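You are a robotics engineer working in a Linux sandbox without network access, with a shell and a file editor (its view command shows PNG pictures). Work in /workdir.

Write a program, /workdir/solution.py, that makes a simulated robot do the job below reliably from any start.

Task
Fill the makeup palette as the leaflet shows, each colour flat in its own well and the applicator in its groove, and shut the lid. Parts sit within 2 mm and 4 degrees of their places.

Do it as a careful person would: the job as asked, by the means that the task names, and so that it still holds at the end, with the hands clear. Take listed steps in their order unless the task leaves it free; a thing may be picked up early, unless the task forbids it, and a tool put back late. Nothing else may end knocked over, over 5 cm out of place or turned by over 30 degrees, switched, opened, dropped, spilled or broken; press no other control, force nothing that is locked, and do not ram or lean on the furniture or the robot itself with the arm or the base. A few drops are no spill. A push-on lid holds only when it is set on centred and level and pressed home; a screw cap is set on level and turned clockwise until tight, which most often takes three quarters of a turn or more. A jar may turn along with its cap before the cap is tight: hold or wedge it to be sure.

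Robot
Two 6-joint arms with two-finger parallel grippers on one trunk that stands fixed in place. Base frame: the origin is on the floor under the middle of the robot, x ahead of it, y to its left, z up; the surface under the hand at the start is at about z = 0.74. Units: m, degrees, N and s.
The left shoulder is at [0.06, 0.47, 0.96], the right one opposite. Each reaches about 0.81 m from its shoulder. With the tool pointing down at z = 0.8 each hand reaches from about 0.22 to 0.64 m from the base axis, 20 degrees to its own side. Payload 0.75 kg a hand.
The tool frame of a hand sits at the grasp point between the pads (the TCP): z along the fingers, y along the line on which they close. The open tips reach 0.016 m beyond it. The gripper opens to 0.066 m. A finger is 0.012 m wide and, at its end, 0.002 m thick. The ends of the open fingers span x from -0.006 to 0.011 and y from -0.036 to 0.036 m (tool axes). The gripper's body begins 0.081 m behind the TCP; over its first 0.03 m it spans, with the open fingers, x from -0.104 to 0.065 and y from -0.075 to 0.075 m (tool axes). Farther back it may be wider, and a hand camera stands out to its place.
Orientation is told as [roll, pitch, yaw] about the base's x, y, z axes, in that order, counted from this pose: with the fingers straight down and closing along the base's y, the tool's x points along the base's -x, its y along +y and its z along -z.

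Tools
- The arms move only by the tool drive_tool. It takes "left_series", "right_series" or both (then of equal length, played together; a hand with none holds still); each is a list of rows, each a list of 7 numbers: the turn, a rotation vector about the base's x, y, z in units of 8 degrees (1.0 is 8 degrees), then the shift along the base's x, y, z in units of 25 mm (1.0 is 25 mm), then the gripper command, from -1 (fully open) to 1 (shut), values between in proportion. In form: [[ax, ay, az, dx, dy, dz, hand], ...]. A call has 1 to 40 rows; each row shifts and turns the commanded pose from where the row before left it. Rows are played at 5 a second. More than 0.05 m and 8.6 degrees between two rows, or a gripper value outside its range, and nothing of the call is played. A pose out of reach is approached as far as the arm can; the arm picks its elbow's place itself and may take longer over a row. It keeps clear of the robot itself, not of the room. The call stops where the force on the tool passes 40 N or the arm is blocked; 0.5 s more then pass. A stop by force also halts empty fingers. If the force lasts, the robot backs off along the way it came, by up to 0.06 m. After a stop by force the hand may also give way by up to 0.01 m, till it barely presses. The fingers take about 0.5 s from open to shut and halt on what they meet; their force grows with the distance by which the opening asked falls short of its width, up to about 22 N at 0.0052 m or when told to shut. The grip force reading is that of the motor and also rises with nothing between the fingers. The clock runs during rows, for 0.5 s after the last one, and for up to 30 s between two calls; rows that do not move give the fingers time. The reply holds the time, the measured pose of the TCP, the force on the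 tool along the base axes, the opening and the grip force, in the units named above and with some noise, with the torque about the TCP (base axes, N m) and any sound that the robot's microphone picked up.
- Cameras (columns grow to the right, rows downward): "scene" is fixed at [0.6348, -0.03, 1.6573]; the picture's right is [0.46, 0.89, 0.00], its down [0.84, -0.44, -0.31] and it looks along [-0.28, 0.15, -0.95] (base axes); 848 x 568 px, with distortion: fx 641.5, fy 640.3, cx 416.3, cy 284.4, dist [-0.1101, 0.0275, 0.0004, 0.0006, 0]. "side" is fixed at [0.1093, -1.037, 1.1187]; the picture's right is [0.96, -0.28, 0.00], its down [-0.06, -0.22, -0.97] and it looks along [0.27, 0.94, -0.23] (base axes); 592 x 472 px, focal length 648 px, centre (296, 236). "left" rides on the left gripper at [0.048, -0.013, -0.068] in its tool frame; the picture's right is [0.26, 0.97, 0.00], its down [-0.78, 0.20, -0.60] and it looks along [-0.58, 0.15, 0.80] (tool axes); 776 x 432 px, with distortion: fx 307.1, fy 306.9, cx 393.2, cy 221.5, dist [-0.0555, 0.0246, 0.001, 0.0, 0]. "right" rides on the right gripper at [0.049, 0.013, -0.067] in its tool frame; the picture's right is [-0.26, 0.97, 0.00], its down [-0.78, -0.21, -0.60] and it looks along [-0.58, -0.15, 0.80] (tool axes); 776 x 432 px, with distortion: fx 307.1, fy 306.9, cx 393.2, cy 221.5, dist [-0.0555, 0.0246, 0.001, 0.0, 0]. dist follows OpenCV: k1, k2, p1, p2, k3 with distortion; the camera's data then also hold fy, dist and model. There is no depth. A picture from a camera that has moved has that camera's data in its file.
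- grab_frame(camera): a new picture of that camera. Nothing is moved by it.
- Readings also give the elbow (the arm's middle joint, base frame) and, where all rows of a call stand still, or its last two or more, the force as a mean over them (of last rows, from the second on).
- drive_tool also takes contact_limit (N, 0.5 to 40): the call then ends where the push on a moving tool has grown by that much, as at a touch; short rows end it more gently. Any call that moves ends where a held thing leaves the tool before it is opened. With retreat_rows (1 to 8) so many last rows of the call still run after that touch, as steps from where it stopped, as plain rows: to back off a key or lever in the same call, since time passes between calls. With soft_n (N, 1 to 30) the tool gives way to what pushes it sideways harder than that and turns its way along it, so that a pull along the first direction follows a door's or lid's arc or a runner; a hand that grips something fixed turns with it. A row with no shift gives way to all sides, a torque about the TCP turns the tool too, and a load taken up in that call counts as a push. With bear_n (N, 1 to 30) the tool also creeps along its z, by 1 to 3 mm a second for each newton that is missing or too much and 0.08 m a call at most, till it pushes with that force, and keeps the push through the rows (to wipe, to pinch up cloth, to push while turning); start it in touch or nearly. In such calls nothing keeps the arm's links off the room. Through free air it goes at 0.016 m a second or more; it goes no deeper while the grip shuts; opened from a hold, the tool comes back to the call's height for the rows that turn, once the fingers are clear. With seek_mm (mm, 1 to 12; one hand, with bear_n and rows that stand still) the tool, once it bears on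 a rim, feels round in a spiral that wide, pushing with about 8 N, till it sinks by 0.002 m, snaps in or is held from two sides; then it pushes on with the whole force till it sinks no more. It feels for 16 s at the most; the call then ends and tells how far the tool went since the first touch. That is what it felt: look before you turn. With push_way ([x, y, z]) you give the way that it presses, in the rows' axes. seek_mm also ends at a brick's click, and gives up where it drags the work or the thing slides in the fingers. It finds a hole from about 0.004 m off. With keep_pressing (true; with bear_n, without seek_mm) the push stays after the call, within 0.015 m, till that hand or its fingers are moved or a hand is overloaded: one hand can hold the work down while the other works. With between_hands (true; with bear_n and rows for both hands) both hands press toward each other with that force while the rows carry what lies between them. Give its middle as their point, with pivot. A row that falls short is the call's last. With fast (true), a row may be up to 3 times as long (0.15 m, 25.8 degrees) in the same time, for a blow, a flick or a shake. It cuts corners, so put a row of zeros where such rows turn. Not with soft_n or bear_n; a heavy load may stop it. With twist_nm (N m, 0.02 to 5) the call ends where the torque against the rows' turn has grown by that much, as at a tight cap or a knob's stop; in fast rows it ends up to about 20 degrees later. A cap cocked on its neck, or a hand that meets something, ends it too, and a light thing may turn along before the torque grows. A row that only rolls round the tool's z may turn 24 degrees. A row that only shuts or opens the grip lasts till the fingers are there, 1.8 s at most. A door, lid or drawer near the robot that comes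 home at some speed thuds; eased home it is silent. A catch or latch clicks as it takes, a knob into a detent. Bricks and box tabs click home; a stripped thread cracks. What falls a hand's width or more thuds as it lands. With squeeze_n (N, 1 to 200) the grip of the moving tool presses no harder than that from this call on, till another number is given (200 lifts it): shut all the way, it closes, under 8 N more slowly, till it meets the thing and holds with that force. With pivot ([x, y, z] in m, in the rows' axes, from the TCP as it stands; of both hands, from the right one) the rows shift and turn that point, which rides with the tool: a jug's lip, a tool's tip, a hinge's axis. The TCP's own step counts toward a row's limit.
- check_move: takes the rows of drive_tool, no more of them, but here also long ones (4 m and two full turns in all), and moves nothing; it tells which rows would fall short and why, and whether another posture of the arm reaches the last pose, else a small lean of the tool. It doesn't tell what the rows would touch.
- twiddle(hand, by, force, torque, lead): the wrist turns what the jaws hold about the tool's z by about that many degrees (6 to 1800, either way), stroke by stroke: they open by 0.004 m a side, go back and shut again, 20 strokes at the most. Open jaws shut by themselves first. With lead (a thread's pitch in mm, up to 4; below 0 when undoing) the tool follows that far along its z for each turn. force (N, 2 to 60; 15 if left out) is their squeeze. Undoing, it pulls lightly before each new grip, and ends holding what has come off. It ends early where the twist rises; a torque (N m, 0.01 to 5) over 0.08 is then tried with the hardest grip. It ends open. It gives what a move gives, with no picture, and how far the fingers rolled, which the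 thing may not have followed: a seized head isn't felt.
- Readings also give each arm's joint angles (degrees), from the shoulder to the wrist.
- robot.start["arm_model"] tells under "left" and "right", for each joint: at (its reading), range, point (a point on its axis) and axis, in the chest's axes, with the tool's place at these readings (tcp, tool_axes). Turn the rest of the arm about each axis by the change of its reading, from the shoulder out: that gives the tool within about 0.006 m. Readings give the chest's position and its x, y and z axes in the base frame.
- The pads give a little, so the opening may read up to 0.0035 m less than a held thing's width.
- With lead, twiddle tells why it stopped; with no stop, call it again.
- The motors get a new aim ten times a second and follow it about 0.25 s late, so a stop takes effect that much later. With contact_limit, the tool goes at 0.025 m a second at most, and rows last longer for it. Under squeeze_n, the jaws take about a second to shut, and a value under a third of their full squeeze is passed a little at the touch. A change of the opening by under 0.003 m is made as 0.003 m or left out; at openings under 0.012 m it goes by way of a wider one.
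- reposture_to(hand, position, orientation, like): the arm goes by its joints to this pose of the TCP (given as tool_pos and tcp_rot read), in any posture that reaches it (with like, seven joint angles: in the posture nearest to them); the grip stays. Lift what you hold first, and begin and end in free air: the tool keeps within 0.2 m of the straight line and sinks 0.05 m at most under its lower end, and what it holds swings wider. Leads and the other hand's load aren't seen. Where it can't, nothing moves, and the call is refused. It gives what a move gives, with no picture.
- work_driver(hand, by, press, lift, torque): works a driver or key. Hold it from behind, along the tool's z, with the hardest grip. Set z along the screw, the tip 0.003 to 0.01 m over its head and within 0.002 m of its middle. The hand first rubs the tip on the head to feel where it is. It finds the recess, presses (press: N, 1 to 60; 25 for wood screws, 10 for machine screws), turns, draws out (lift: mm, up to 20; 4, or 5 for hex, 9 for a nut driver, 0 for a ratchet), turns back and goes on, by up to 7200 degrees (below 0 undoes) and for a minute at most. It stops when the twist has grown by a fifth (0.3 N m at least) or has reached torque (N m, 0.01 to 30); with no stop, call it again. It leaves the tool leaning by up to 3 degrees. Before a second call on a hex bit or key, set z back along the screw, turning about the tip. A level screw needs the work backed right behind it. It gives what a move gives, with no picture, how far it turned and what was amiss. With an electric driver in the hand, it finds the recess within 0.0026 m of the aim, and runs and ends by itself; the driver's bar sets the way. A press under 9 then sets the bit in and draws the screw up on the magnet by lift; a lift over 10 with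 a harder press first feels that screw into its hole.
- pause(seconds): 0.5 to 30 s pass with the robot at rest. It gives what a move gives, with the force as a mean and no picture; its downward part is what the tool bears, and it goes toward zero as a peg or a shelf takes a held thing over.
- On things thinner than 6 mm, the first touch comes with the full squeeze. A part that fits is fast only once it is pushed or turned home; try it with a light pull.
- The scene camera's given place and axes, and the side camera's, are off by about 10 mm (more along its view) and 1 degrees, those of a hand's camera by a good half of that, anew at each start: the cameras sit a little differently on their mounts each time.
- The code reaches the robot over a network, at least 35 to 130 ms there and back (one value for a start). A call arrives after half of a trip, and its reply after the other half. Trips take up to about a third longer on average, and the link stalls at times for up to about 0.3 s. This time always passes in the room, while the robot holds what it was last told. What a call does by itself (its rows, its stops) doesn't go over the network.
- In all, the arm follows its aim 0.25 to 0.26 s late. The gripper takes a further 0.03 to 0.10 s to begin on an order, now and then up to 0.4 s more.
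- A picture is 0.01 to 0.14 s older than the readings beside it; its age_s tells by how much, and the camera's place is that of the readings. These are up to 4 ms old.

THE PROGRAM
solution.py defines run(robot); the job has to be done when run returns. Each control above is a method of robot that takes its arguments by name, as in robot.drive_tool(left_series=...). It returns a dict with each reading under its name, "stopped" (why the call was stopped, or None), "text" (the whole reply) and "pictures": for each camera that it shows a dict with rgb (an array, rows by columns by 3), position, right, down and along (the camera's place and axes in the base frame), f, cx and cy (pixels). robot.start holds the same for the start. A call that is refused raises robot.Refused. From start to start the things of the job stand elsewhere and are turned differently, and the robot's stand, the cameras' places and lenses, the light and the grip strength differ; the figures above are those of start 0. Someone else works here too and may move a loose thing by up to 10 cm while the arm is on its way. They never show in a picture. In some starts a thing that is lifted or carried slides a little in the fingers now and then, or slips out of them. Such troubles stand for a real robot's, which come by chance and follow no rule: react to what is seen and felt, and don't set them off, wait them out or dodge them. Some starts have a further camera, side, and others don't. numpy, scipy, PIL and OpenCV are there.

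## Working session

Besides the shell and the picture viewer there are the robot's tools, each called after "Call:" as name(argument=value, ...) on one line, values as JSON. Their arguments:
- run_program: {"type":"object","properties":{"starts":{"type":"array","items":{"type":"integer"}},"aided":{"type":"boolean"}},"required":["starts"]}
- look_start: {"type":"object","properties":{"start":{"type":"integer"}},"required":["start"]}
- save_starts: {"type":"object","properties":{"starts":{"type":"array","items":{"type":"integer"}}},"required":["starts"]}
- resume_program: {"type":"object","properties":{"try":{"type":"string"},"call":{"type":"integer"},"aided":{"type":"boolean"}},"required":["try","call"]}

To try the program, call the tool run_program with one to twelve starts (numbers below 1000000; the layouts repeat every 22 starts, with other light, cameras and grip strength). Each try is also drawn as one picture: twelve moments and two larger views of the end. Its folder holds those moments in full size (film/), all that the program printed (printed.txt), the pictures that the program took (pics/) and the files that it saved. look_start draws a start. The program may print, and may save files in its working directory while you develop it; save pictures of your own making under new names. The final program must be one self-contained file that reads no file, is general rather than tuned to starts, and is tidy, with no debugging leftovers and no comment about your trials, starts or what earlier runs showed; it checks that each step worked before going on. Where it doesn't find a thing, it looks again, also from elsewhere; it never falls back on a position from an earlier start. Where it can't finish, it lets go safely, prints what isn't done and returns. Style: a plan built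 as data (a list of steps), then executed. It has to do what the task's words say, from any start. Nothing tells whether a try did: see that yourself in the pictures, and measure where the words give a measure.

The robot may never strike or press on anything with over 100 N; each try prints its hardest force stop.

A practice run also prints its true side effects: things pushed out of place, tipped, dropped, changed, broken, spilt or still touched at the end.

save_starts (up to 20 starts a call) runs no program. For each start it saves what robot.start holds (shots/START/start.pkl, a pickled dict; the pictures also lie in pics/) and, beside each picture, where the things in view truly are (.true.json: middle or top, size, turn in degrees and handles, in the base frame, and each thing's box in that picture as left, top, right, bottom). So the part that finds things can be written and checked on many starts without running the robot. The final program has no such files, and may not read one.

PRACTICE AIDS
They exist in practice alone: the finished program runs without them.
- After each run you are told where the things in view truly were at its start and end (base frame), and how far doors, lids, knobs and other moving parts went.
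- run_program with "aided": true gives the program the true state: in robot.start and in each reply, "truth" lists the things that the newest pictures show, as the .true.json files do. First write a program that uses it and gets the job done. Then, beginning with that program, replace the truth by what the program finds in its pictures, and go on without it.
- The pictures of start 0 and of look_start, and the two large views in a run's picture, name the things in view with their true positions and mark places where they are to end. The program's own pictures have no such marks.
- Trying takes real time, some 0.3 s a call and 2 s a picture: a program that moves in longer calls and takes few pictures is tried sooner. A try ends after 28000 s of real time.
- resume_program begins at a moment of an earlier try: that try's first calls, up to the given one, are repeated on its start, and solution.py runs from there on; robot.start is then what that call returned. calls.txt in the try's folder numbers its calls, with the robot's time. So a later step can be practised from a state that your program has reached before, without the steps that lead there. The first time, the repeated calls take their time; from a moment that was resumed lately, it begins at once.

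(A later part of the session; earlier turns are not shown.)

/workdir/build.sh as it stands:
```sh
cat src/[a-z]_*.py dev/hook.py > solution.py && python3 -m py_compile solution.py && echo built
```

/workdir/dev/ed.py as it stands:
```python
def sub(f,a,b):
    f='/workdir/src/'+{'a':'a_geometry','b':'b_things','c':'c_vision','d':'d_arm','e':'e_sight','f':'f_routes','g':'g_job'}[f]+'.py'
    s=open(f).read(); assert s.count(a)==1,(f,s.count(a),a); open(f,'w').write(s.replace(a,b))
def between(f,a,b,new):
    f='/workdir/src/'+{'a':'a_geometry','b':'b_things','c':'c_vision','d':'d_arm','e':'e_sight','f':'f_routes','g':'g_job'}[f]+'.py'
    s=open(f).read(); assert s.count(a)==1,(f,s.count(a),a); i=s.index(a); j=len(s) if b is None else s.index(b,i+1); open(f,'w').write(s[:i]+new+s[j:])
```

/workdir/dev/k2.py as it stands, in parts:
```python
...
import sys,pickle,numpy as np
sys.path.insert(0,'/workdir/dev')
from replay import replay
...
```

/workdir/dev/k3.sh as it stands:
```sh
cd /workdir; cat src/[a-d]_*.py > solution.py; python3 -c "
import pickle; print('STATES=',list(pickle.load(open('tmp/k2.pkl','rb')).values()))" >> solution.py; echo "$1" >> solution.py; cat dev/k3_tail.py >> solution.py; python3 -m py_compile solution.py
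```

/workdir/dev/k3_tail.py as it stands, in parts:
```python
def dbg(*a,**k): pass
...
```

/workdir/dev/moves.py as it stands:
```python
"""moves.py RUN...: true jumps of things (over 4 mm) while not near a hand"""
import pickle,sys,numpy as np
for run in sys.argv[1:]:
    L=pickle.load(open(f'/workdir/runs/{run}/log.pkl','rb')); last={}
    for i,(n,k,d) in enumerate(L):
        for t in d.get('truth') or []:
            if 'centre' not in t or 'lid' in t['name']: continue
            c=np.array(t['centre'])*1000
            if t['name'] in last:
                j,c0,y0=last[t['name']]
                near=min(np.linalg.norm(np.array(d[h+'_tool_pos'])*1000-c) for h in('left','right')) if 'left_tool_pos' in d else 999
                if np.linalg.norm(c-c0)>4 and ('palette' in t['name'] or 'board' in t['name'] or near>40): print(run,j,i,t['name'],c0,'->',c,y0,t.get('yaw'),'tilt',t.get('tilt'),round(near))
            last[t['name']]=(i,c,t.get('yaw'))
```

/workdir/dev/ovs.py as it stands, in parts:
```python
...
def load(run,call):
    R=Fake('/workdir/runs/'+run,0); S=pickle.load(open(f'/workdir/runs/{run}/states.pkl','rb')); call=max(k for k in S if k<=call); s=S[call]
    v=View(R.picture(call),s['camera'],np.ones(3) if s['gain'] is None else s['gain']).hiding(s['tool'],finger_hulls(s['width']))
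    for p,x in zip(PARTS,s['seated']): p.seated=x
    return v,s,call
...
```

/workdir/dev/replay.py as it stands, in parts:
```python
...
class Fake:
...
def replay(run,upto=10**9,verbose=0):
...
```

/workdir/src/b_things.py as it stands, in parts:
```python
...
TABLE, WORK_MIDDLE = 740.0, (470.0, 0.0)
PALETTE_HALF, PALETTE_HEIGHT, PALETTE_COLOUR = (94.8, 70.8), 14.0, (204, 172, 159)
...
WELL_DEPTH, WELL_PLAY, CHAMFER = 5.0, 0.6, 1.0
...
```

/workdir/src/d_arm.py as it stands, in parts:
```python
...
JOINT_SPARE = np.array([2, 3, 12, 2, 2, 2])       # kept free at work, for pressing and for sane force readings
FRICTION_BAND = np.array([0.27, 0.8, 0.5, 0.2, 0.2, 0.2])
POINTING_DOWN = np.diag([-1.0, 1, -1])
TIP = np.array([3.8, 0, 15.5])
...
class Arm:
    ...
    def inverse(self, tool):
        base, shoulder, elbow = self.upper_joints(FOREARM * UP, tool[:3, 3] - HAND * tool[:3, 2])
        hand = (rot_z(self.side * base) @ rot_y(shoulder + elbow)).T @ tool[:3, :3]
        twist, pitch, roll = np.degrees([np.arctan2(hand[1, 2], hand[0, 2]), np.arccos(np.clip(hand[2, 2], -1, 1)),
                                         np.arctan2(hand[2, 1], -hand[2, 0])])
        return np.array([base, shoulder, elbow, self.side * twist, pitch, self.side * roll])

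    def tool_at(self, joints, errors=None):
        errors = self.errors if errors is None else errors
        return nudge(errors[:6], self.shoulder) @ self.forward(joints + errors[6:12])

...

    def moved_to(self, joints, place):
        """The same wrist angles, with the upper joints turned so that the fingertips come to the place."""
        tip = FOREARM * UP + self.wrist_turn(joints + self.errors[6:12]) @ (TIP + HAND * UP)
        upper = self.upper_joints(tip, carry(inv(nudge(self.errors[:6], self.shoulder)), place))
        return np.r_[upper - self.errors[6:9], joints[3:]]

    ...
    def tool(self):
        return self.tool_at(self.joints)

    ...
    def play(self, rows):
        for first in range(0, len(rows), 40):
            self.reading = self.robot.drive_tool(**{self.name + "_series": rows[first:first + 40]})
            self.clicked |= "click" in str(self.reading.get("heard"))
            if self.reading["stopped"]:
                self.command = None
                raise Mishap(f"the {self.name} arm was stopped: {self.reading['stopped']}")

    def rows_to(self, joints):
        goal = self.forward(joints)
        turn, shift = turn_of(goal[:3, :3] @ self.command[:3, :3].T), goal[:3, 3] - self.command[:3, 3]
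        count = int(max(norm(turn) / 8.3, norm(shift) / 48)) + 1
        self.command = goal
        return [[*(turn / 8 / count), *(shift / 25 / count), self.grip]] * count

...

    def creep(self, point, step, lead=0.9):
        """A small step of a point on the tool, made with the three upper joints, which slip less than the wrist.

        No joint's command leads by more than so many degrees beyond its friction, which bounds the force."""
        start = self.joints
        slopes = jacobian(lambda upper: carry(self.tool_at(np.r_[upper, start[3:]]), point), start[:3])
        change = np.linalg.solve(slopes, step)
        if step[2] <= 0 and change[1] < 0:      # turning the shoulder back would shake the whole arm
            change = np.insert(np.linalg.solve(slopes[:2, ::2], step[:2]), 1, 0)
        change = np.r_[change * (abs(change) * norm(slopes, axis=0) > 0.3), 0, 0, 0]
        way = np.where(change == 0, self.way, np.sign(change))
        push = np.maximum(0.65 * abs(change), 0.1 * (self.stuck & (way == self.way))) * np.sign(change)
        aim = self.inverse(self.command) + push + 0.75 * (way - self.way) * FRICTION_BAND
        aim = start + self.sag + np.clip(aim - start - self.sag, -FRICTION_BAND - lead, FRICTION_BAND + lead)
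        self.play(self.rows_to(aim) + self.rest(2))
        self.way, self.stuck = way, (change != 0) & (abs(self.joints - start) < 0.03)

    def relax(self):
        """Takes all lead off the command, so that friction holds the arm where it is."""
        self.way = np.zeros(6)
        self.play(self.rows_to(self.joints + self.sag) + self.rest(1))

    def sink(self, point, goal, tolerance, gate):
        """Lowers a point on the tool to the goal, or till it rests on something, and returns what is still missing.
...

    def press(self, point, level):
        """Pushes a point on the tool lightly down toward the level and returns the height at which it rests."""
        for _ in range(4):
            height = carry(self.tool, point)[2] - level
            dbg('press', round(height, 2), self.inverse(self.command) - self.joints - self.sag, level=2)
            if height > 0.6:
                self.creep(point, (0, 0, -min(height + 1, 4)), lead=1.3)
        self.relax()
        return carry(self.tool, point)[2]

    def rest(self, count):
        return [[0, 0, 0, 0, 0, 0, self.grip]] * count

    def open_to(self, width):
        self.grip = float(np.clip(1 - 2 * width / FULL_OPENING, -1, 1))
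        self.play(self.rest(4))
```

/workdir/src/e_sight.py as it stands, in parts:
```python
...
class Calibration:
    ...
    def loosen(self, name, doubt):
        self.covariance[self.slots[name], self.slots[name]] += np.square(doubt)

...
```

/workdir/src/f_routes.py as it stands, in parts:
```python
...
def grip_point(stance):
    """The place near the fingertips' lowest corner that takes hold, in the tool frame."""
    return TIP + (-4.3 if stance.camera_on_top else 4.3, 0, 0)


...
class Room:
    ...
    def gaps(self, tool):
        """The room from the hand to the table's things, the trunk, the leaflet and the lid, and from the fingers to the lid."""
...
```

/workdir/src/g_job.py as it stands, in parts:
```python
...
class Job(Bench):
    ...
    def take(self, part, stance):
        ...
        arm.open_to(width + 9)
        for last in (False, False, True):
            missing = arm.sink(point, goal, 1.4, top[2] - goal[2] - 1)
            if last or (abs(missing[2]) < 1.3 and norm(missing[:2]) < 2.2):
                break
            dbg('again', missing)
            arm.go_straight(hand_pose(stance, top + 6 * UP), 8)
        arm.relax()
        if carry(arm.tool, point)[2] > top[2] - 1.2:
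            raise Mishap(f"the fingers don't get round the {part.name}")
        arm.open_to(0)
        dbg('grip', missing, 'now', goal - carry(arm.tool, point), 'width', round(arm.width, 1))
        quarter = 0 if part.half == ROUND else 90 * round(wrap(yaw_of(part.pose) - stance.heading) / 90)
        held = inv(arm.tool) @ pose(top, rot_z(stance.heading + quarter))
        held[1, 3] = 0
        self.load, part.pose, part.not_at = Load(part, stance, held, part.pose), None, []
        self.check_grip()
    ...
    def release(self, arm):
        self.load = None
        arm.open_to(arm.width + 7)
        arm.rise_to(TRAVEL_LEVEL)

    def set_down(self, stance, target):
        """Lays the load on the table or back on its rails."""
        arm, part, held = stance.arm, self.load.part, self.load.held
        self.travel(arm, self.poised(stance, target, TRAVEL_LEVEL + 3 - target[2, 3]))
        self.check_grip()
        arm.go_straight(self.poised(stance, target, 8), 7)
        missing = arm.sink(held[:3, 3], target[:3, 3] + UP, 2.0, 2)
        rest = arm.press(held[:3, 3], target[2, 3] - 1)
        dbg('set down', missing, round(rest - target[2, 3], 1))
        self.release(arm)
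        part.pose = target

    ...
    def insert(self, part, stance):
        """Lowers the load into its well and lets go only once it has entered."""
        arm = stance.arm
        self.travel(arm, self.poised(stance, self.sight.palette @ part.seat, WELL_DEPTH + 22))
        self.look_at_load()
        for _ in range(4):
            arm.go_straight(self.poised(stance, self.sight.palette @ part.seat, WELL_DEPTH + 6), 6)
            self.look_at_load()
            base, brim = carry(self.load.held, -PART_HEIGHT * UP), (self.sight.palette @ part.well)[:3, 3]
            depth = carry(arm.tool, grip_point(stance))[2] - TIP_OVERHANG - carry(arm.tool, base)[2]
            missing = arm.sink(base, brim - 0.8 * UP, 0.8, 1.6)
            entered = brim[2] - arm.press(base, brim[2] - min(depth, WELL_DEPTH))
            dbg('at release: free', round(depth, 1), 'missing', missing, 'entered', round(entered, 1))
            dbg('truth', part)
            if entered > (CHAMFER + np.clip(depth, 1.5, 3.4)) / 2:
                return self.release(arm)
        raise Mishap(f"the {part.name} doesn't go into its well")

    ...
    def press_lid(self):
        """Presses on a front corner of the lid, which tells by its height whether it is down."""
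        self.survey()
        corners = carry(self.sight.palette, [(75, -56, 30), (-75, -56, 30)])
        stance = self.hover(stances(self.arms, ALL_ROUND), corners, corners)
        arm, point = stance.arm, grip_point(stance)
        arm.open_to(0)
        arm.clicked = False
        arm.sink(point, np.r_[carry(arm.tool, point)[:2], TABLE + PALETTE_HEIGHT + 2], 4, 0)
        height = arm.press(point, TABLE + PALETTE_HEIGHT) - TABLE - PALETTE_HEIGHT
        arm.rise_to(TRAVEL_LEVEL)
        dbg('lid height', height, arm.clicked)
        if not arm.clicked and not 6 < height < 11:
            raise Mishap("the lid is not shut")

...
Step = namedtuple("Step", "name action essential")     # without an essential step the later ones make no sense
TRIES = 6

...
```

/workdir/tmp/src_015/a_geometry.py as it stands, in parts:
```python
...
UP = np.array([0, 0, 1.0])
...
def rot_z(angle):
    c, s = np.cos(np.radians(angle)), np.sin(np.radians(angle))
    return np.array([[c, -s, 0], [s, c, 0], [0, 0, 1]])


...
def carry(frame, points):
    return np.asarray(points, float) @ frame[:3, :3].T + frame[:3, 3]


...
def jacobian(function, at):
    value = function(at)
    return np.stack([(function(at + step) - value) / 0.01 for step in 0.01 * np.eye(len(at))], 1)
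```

View /workdir/tmp/m.png

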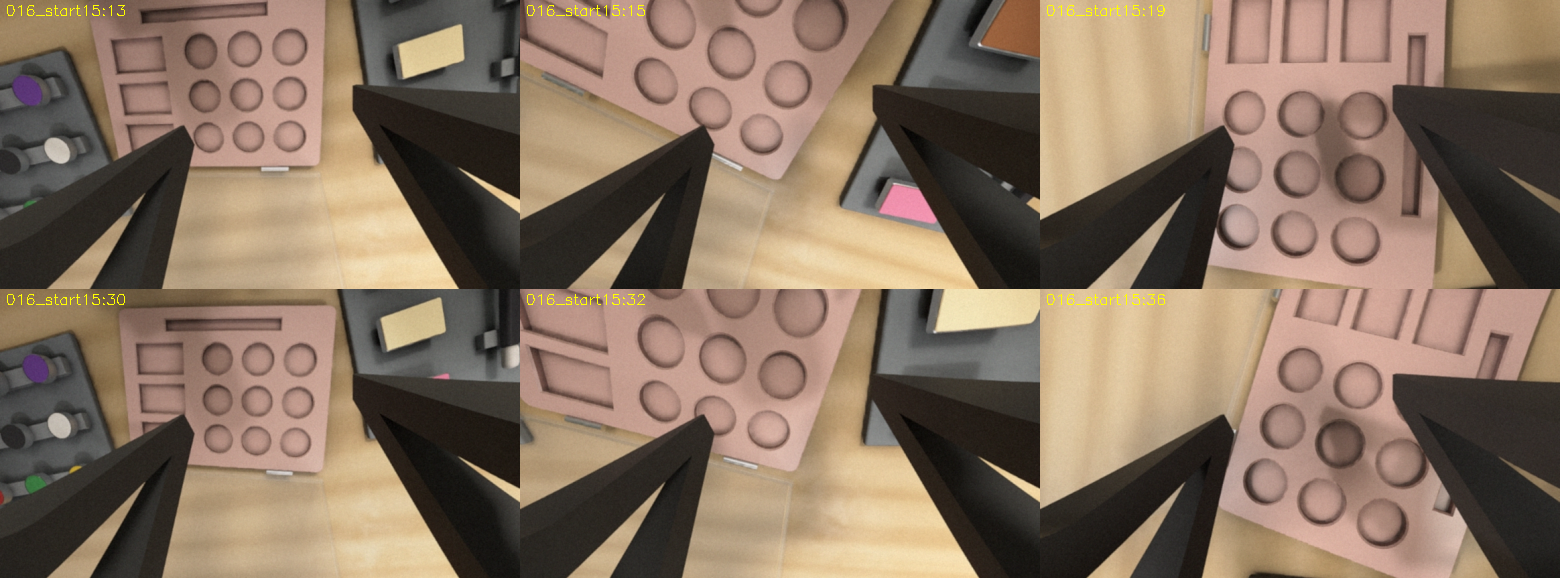

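```bash
cd /workdir && cat > dev/m2.py <<'E'
import pickle,sys,numpy as np
L=pickle.load(open(f'/workdir/runs/{sys.argv[1]}/log.pkl','rb'))
for i in range(int(sys.argv[2]),int(sys.argv[3])):
    n,k,d=L[i]; T={t['name']:t for t in d.get('truth') or []}
    h=[h for h in('left','right') if h+'_series' in k] or ['right']; h=h[0]
    print(i,n,len(k.get(h+'_series',[])),d.get('time_s'),h,d.get(h+'_tool_pos'),d.get(h+'_tcp_rot'),T.get('makeup palette',{}).get('centre'),T.get('makeup palette',{}).get('yaw'),T.get('palette lid',{}).get('now'),d.get('heard'))
E
python3 dev/m2.py 016_start15 12 22; grep -E "^ *\[1[3-9]\] route" runs/016_start15/debug.txt; python3 dev/moves.py 015_start15 014_start15 015_start0 015_start1 015_start4 014_start1 014_start4 013_start8 012_start2| cut -c1-160 | head -30
```

```text
12 drive_tool 4 36.6 right [0.4994, -0.0323, 0.8661] [0.9, 25.4, -179.7] [0.536, 0.007, 0.748] 79.0 113.5 None
13 grab_frame 0 None right None None [0.536, 0.007, 0.748] 79.0 113.5 None
14 drive_tool 18 41.5 right [0.5043, -0.0571, 0.8163] [1.5, 14.5, -149.7] [0.536, 0.007, 0.748] 79.0 113.5 None
15 grab_frame 0 None right None None [0.536, 0.007, 0.748] 79.0 113.5 None
16 drive_tool 40 51.4 right [0.504, -0.0379, 0.8381] [-12.2, -17.6, 101.9] [0.536, 0.007, 0.748] 79.0 113.5 None
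17 drive_tool 40 60.0 right [0.5053, -0.0187, 0.8323] [11.9, 35.2, -76.3] [0.536, 0.007, 0.748] 79.0 113.5 None
18 drive_tool 16 63.7 right [0.5053, -0.0179, 0.8015] [2.6, 36.4, -90.0] [0.508, -0.005, 0.748] 76.0 112.9 None
19 grab_frame 0 None right None None [0.508, -0.005, 0.748] 76.0 112.9 None
20 drive_tool 40 72.6 right [0.2801, -0.4555, 0.9908] [-0.7, -1.5, -2.8] [0.508, -0.005, 0.748] 76.0 None None
21 drive_tool 8 74.8 right [0.2651, -0.4818, 1.001] [-3.1, -3.4, -1.3] [0.508, -0.005, 0.748] 76.0 None None
  [13] route -0.48 0.0 0.0 0.0 0.0
  [15] route -0.57 40.0 0.0 0.0 0.0
  [19] route -0.69 0.0 0.0 0.0 0.0
015_start15 54 55 makeup palette [536.   7. 748.] -> [509.  16. 748.] 79.0 83.0 tilt 0 71
015_start15 85 86 makeup palette [509.  16. 748.] -> [501.  21. 748.] 83.0 86.0 tilt 0 65
015_start15 1050 1051 highlighter pan [298. -59. 744.] -> [252. -66. 744.] -90.0 -90.0 tilt 0 79
015_start15 1051 1052 highlighter pan [252. -66. 744.] -> [232. -69. 744.] -90.0 -90.0 tilt 0 71
012_start2 141 142 purple eyeshadow pan [465.  41. 777.] -> [466.  40. 753.] -107.0 -105.0 tilt 0 41
012_start2 324 325 bronzer pan [346. -46. 780.] -> [345. -46. 744.] -96.0 -96.0 tilt 0 55
012_start2 344 345 makeup palette [456.   9. 748.] -> [457.  21. 748.] -97.0 -104.0 tilt 0 110
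012_start2 344 345 white eyeshadow pan [503.  72. 756.] -> [514.  76. 753.] -97.0 -101.0 tilt 0 185
012_start2 344 345 yellow eyeshadow pan [504.  34. 756.] -> [506.  40. 755.] -108.0 -111.0 tilt 11 155
012_start2 344 345 orange eyeshadow pan [497.   0. 753.] -> [497.   7. 753.] -127.0 -134.0 tilt 0 132
012_start2 344 345 red eyeshadow pan [470.  76. 753.] -> [479.  85. 753.] -134.0 -141.0 tilt 0 169
012_start2 344 345 purple eyeshadow pan [466.  40. 753.] -> [470.  50. 753.] -105.0 -112.0 tilt 0 137
012_start2 344 345 blue eyeshadow pan [461.   4. 753.] -> [462.  15. 753.] -135.0 -142.0 tilt 0 108
012_start2 344 345 green eyeshadow pan [433.  82. 756.] -> [444.  94. 753.] -115.0 -121.0 tilt 0 161
012_start2 344 345 brown eyeshadow pan [430.  44. 753.] -> [435.  59. 753.] -135.0 -142.0 tilt 0 126
012_start2 344 345 black eyeshadow pan [426.   9. 753.] -> [427.  24. 753.] -127.0 -134.0 tilt 0 94
012_start2 344 345 highlighter pan [455. -49. 753.] -> [449. -38. 753.] -98.0 -104.0 tilt 0 76
012_start2 344 345 blusher pan [427. -39. 758.] -> [423. -25. 758.] -89.0 -97.0 tilt 0 57
012_start2 344 345 blusher board [ 465. -195.  748.] -> [ 408. -143.  748.] -90.0 -98.0 tilt 0 105
```

```bash
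cd /workdir && python3 dev/m2.py 015_start15 50 58;  grep -E "shift|pinch|MISHAP" runs/015_start15/debug.txt | head -5 | cut -c1-150; python3 dev/moves.py $(ls runs | grep -E '^0(0[6-9]|1[0-4])') 2>&1 | grep -E 'makeup|board' | cut -c1-160 | head -30
```

```text
50 drive_tool 3 166.0 left [0.5269, 0.0743, 0.769] [-3.9, 34.1, 76.2] [0.536, 0.007, 0.748] 79.0 113.5 None
51 drive_tool 3 167.2 left [0.5271, 0.0741, 0.7677] [-3.9, 34.2, 76.1] [0.536, 0.007, 0.748] 79.0 113.5 None
52 drive_tool 3 168.4 left [0.5283, 0.0738, 0.7679] [-4.1, 34.2, 76.1] [0.536, 0.007, 0.748] 79.0 113.5 None
53 drive_tool 3 169.5 left [0.5264, 0.0745, 0.766] [-3.8, 34.2, 76.2] [0.536, 0.007, 0.748] 79.0 113.6 None
54 drive_tool 4 171.1 left [0.5268, 0.0753, 0.7659] [-3.6, 34.6, 76.6] [0.536, 0.007, 0.748] 79.0 114.6 None
55 drive_tool 20 175.7 left [0.496, 0.0839, 0.7658] [-4.5, 34.0, 77.4] [0.509, 0.016, 0.748] 83.0 115.0 None
56 drive_tool 2 176.7 left [0.4956, 0.0841, 0.7657] [-4.6, 34.0, 77.2] [0.509, 0.016, 0.748] 83.0 115.0 None
57 drive_tool 4 178.2 left [0.4934, 0.0814, 0.7656] [-4.6, 34.0, 76.8] [0.508, 0.016, 0.748] 83.0 115.0 None
[39] shift [-7.78 39.24  0.05 -0.   -0.   -0.  ] [492.03   8.19] 5.9 [58.  26.  -3.5] left (True, 34, 180)
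[54] pinch [ 0.82  0.13 -0.12] 8.4
[68] shifted [ 10.1  -12.06   0.31   0.24  -0.19   3.89]
[68] MISHAP Mishap("the palette didn't come along")
[68] shift [-2.55 19.84 -0.05  0.    0.   -0.  ] [485.82  15.75] 0.1 [ 58.  -10.   -3.5] left (True, 26, 180)
```

```bash
cd /workdir && ls runs/*/log.pkl | tr '\n' ' '; for r in $(ls runs); do [ -f runs/$r/log.pkl ] && python3 dev/moves.py $r 2>/dev/null | grep -E 'makeup|board' | cut -c1-160 | head -4; done; cat > tmp/g1.py <<'E'
import sys; sys.path.append('/workdir/dev'); from replay import *
G=replay('/workdir/runs/016_start15',18); J=G['JOB']; L=G['R'].L; a=J.arms[1]; np.set_printoptions(suppress=True,precision=1)
G2=replay('/workdir/runs/016_start15',60); a2=G2['JOB'].arms[1]
print(a.errors,a2.errors,J.sight.palette[:3,3],G2['JOB'].sight.palette[:3,3],sep='\n')
for i in (14,16,17,18):
    a.reading=a2.reading=L[i][2]
    for name,arm,pal in (('then',a,J.sight.palette),('later errors, old palette',a2,G2['JOB'].sight.palette@G['inv'](G['pose']((508,-5,0),G['rot_z'](76)))@G['pose']((536,7,0),G['rot_z'](79))),('true palette',a2,G['pose']((536,7,754),G['rot_z'](79))@G['pose']((0,-2,0)))):
        print(i,name,G['Room'](None,pal).gaps(arm.tool)[3:],arm.tool[:3,3])
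E
python3 tmp/g1.py
```

```text
runs/004_start0/log.pkl runs/005_start0/log.pkl runs/006_start0/log.pkl runs/007_start0/log.pkl runs/007_start12/log.pkl runs/007_start21/log.pkl runs/008_start0/log.pkl runs/009_start0/log.pkl runs/010_start0/log.pkl runs/011_start0/log.pkl runs/012_start0/log.pkl runs/012_start2/log.pkl runs/013_start0/log.pkl runs/013_start8/log.pkl runs/014_start0/log.pkl runs/014_start1/log.pkl runs/014_start15/log.pkl runs/014_start4/log.pkl runs/015_start0/log.pkl runs/015_start1/log.pkl runs/015_start15/log.pkl runs/015_start4/log.pkl runs/016_start0/log.pkl runs/016_start15/log.pkl runs/016_start16/log.pkl runs/016_start5/log.pkl 011_start0 12 13 makeup palette [458.  -7. 748.] -> [395. -15. 748.] -91.0 -90.0 tilt 0 92
012_start0 573 574 makeup palette [458.  -7. 748.] -> [463.  19. 748.] -91.0 -103.0 tilt 0 112
012_start0 573 574 blusher board [ 465. -195.  748.] -> [ 446. -171.  748.] -90.0 -94.0 tilt 0 111
012_start2 344 345 makeup palette [456.   9. 748.] -> [457.  21. 748.] -97.0 -104.0 tilt 0 110
012_start2 344 345 blusher board [ 465. -195.  748.] -> [ 408. -143.  748.] -90.0 -98.0 tilt 0 105
015_start15 54 55 makeup palette [536.   7. 748.] -> [509.  16. 748.] 79.0 83.0 tilt 0 71
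015_start15 85 86 makeup palette [509.  16. 748.] -> [501.  21. 748.] 83.0 86.0 tilt 0 65
016_start15 17 18 makeup palette [536.   7. 748.] -> [508.  -5. 748.] 79.0 76.0 tilt 0 55
016_start15 72 73 makeup palette [504.  -9. 748.] -> [490.  -8. 748.] 76.0 75.0 tilt 0 76
016_start15 73 74 makeup palette [490.  -8. 748.] -> [461.   3. 748.] 75.0 76.0 tilt 0 75
016_start15 74 75 makeup palette [461.   3. 748.] -> [431.  12. 748.] 76.0 76.0 tilt 0 75
[ 0.1  0.   0.1 -0.  -0.  -0.  -0.  -0.1  0.1  2.9  2.  -2.1 -0.1 -0.3
 -0.1]
[ 0.2 -1.6 -0.2  0.   0.1 -0.  -0.7 -0.4  0.7  2.9  1.9 -3.3  0.4  0.
 -0.2]
[525.   16.5 754. ]
[499.2  -6.9 754. ]
14 then [27.  48.6] [493.3 -56.4 814.9]
14 later errors, old palette [26.3 47.8] [497.4 -64.8 814.4]
14 true palette [18.  39.8] [497.4 -64.8 814.4]
16 then [33.2 50.8] [493.4 -35.6 838.5]
16 later errors, old palette [31.3 50.1] [497.7 -44.  837.9]
16 true palette [25.3 42.2] [497.7 -44.  837.9]
17 then [38.5 49.4] [496.4 -14.8 835.9]
17 later errors, old palette [36.4 50.2] [501.  -23.3 835.2]
17 true palette [29.3 41.1] [501.  -23.3 835.2]
18 then [31. 38.] [496.7 -13.9 805.4]
18 later errors, old palette [27.8 38.8] [501.2 -22.3 804.8]
18 true palette [22.  29.8] [501.2 -22.3 804.8]
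```

```bash
cd /workdir && cp -r src tmp/src_016 && python3 - <<'E'
exec(open('dev/ed.py').read())
sub('d','''FRICTION_BAND = np.array([0.27, 0.8, 0.5, 0.2, 0.2, 0.2])
''','''FRICTION_BAND = np.array([0.27, 0.8, 0.5, 0.2, 0.2, 0.2])      # the lead that a joint needs before it moves
STIFFNESS = 1600.0      # of the three upper joints, in N mm per degree
''')
sub('d','''    def creep(self, point, step, lead=0.9):''','''    def slopes(self, point):
        """How a point on the tool moves with each of the three upper joints."""
        joints = self.joints
        return jacobian(lambda upper: carry(self.tool_at(np.r_[upper, joints[3:]]), point), joints[:3])

    def creep(self, point, step, lead=0.9):''')
sub('d','''        start = self.joints
        slopes = jacobian(lambda upper: carry(self.tool_at(np.r_[upper, start[3:]]), point), start[:3])
''','''        start, slopes = self.joints, self.slopes(point)
''')
between('d','''    def press(self, point, level):''','''    def rest(self''','''    def press(self, point, level):
        """Pushes a point on the tool lightly down toward the level."""
        for _ in range(4):
            height = self.height_of(point) - level
            dbg('press', round(height, 2), self.inverse(self.command) - self.joints - self.sag, level=2)
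            if height > 0.6:
                self.creep(point, (0, 0, -min(height + 1, 4)), lead=1.3)

    def rock(self, point):
        """Bears down with 2 N while leaning with 3 N to all sides in turn, so that a caught edge slides free."""
        slopes, rows = self.slopes(point), []
        for turn in range(8):
            side = rot_z(135 * turn)[:, 0]
            base, _, elbow = np.sign(np.linalg.solve(slopes, side - UP))
            lead = np.degrees(slopes.T @ (3 * side - 2 * UP)) / STIFFNESS + FRICTION_BAND[:3] * (base, 1, elbow)
            rows += self.rows_to(self.joints + self.sag + np.r_[lead, 0, 0, (-1) ** (turn // 2)]) + self.rest(2)
        self.play(rows)

''')
sub('d','''    def moved_to(self''','''    def height_of(self, point):
        return carry(self.tool, point)[2]

    def moved_to(self''')
sub('g','''        if carry(arm.tool, point)[2] > top[2] - 1.2:''','''        if arm.height_of(point) > goal[2] + 1.9:''')
sub('g','''        missing = arm.sink(held[:3, 3], target[:3, 3] + UP, 2.0, 2)
        rest = arm.press(held[:3, 3], target[2, 3] - 1)
        dbg('set down', missing, round(rest - target[2, 3], 1))
''','''        arm.sink(held[:3, 3], target[:3, 3] + UP, 2.0, 2)
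        arm.press(held[:3, 3], target[2, 3] - 1)
        arm.relax()
        dbg('set down', carry(arm.tool, held[:3, 3]) - target[:3, 3])
''')
between('g','''            depth = carry(arm.tool, grip_point(stance))[2]''','''                return self.release(arm)''','''            depth = arm.height_of(grip_point(stance)) - TIP_OVERHANG - arm.height_of(base)
            arm.sink(base, brim - 0.8 * UP, 0.8, 1.6)
            arm.press(base, brim[2] - min(depth, WELL_DEPTH))
            dbg('pressed: free', round(depth, 1), 'at', carry(arm.tool, base) - brim)
            dbg('truth', part)
            if brim[2] - arm.height_of(base) < WELL_DEPTH - 0.7:
                arm.rock(base)
                self.sight.calibration.loosen("palette", (1, 1, 0, 0, 0, 0.6))
            arm.relax()
            dbg('at release:', carry(arm.tool, base) - brim)
            dbg('truth', part)
            if brim[2] - arm.height_of(base) > (CHAMFER + np.clip(depth, 1.5, 3.4)) / 2:
''')
sub('g','''        height = arm.press(point, TABLE + PALETTE_HEIGHT) - TABLE - PALETTE_HEIGHT
''','''        arm.press(point, TABLE + PALETTE_HEIGHT)
        arm.relax()
        height = arm.height_of(point) - TABLE - PALETTE_HEIGHT
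''')
sub('g','TRIES = 6','TRIES = 8')
E
cat > dev/rel.sh <<'E'
for r in "$@"; do echo == $r; grep -E -A3 'pressed: ' runs/$r/debug.txt | grep -v '^--' | sed 's/eyeshadow pan//; s/ pan//; s/palette .*//; s/at release://; s/pressed://; s/\[[0-9]*\] TRUTH//; s/yaw .*//' | paste - - - - | tr -s ' \t' ' ' | cut -c1-190; done
E
sh build.sh; grep -n "\.press(" src/*.py
```

```text
built
src/g_job.py:328:        arm.press(held[:3, 3], target[2, 3] - 1)
src/g_job.py:353:            arm.press(base, brim[2] - min(depth, WELL_DEPTH))
src/g_job.py:444:        arm.press(point, TABLE + PALETTE_HEIGHT)
```

```bash
cd /workdir && cat > tmp/g2.py <<'E'
import sys; sys.path.append('/workdir/dev'); import replay as rp, builtins
_open=builtins.open
rp.open=lambda f,*a: _open('/workdir/solution.py' if f.endswith('solution.py') else f,*a)
import numpy as np; np.set_printoptions(suppress=True,precision=2,linewidth=150)
g=rp.Fake.__getattr__
def ga(s,n):
    f=g(s,n)
    def h(**k):
        if s.i>=62 and n=='drive_tool': print(s.i+1,np.array(list(k.values())[0])[::3])
        return f(**k)
    return h
rp.Fake.__getattr__=ga
G=rp.replay('/workdir/runs/016_start16',67,1)
E
python3 tmp/g2.py 2>&1 | tail -24 | cut -c1-150
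```

```text
[16] palette 1.0 332 [-4.62 -3.51 -0.26 -0.1   0.18  0.17]
[25] mount [np.float64(0.99), np.float64(0.99), np.float64(0.99), np.float64(0.99), np.float64(0.99), np.float64(0.99)] [ 1.85  0.38 -3.03 -0.43  0.07
[25] palette 1.0 343 [ 1.56  1.61  0.08 -0.07 -0.21 -0.56]
[32] scene palette 1.0 [ 8.74  4.9   0.48 -0.1  -0.21  1.99]
[32] grasp white right [ 1. 34. 30.] [ 1. 34. -4.] 1.0 [489.07 -51.4  756.85]
[50] grip [-0.7  -1.07 -0.06] now [-1.57 -1.25 -1.01] width 24.6
63 [[-0.01  0.01  0.    0.    0.   -0.07  1.  ]]
64 [[-0.01  0.01  0.    0.    0.   -0.06  1.  ]]
65 [[-0.01  0.01  0.    0.    0.   -0.06  1.  ]]
[65] pressed: free 5.5 at [ 0.57 -0.07 -3.53]
[65] truth <sol.Part object at 0x7f5afc3aa3c0>
66 [[ 0.03  0.03 -0.22  0.18 -0.33 -0.07  1.  ]
 [-0.04  0.03  0.31 -0.78  0.66 -0.13  1.  ]
 [-0.33  0.15 -0.1   0.48 -1.07 -0.51  1.  ]
 [ 0.28 -0.22  0.1   0.11  0.71  0.77  1.  ]
 [-0.13  0.19 -0.05 -0.71 -0.05 -0.7   1.  ]
 [ 0.14 -0.11 -0.31  0.91 -0.47  0.35  1.  ]
 [-0.03 -0.07  0.52 -0.62  0.89  0.3   1.  ]
 [-0.29  0.21 -0.1  -0.1  -0.71 -0.77  1.  ]]
67 [[ 0.39 -0.23 -0.14  0.41  0.41  1.12  1.  ]]
[67] at release: [ 0.81  0.29 -3.63]
[67] truth <sol.Part object at 0x7f5afc3aa3c0>
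68 [[ 0.    0.    0.    0.    0.    0.   -0.17]
 [ 0.    0.    0.    0.    0.    0.   -0.17]]
```

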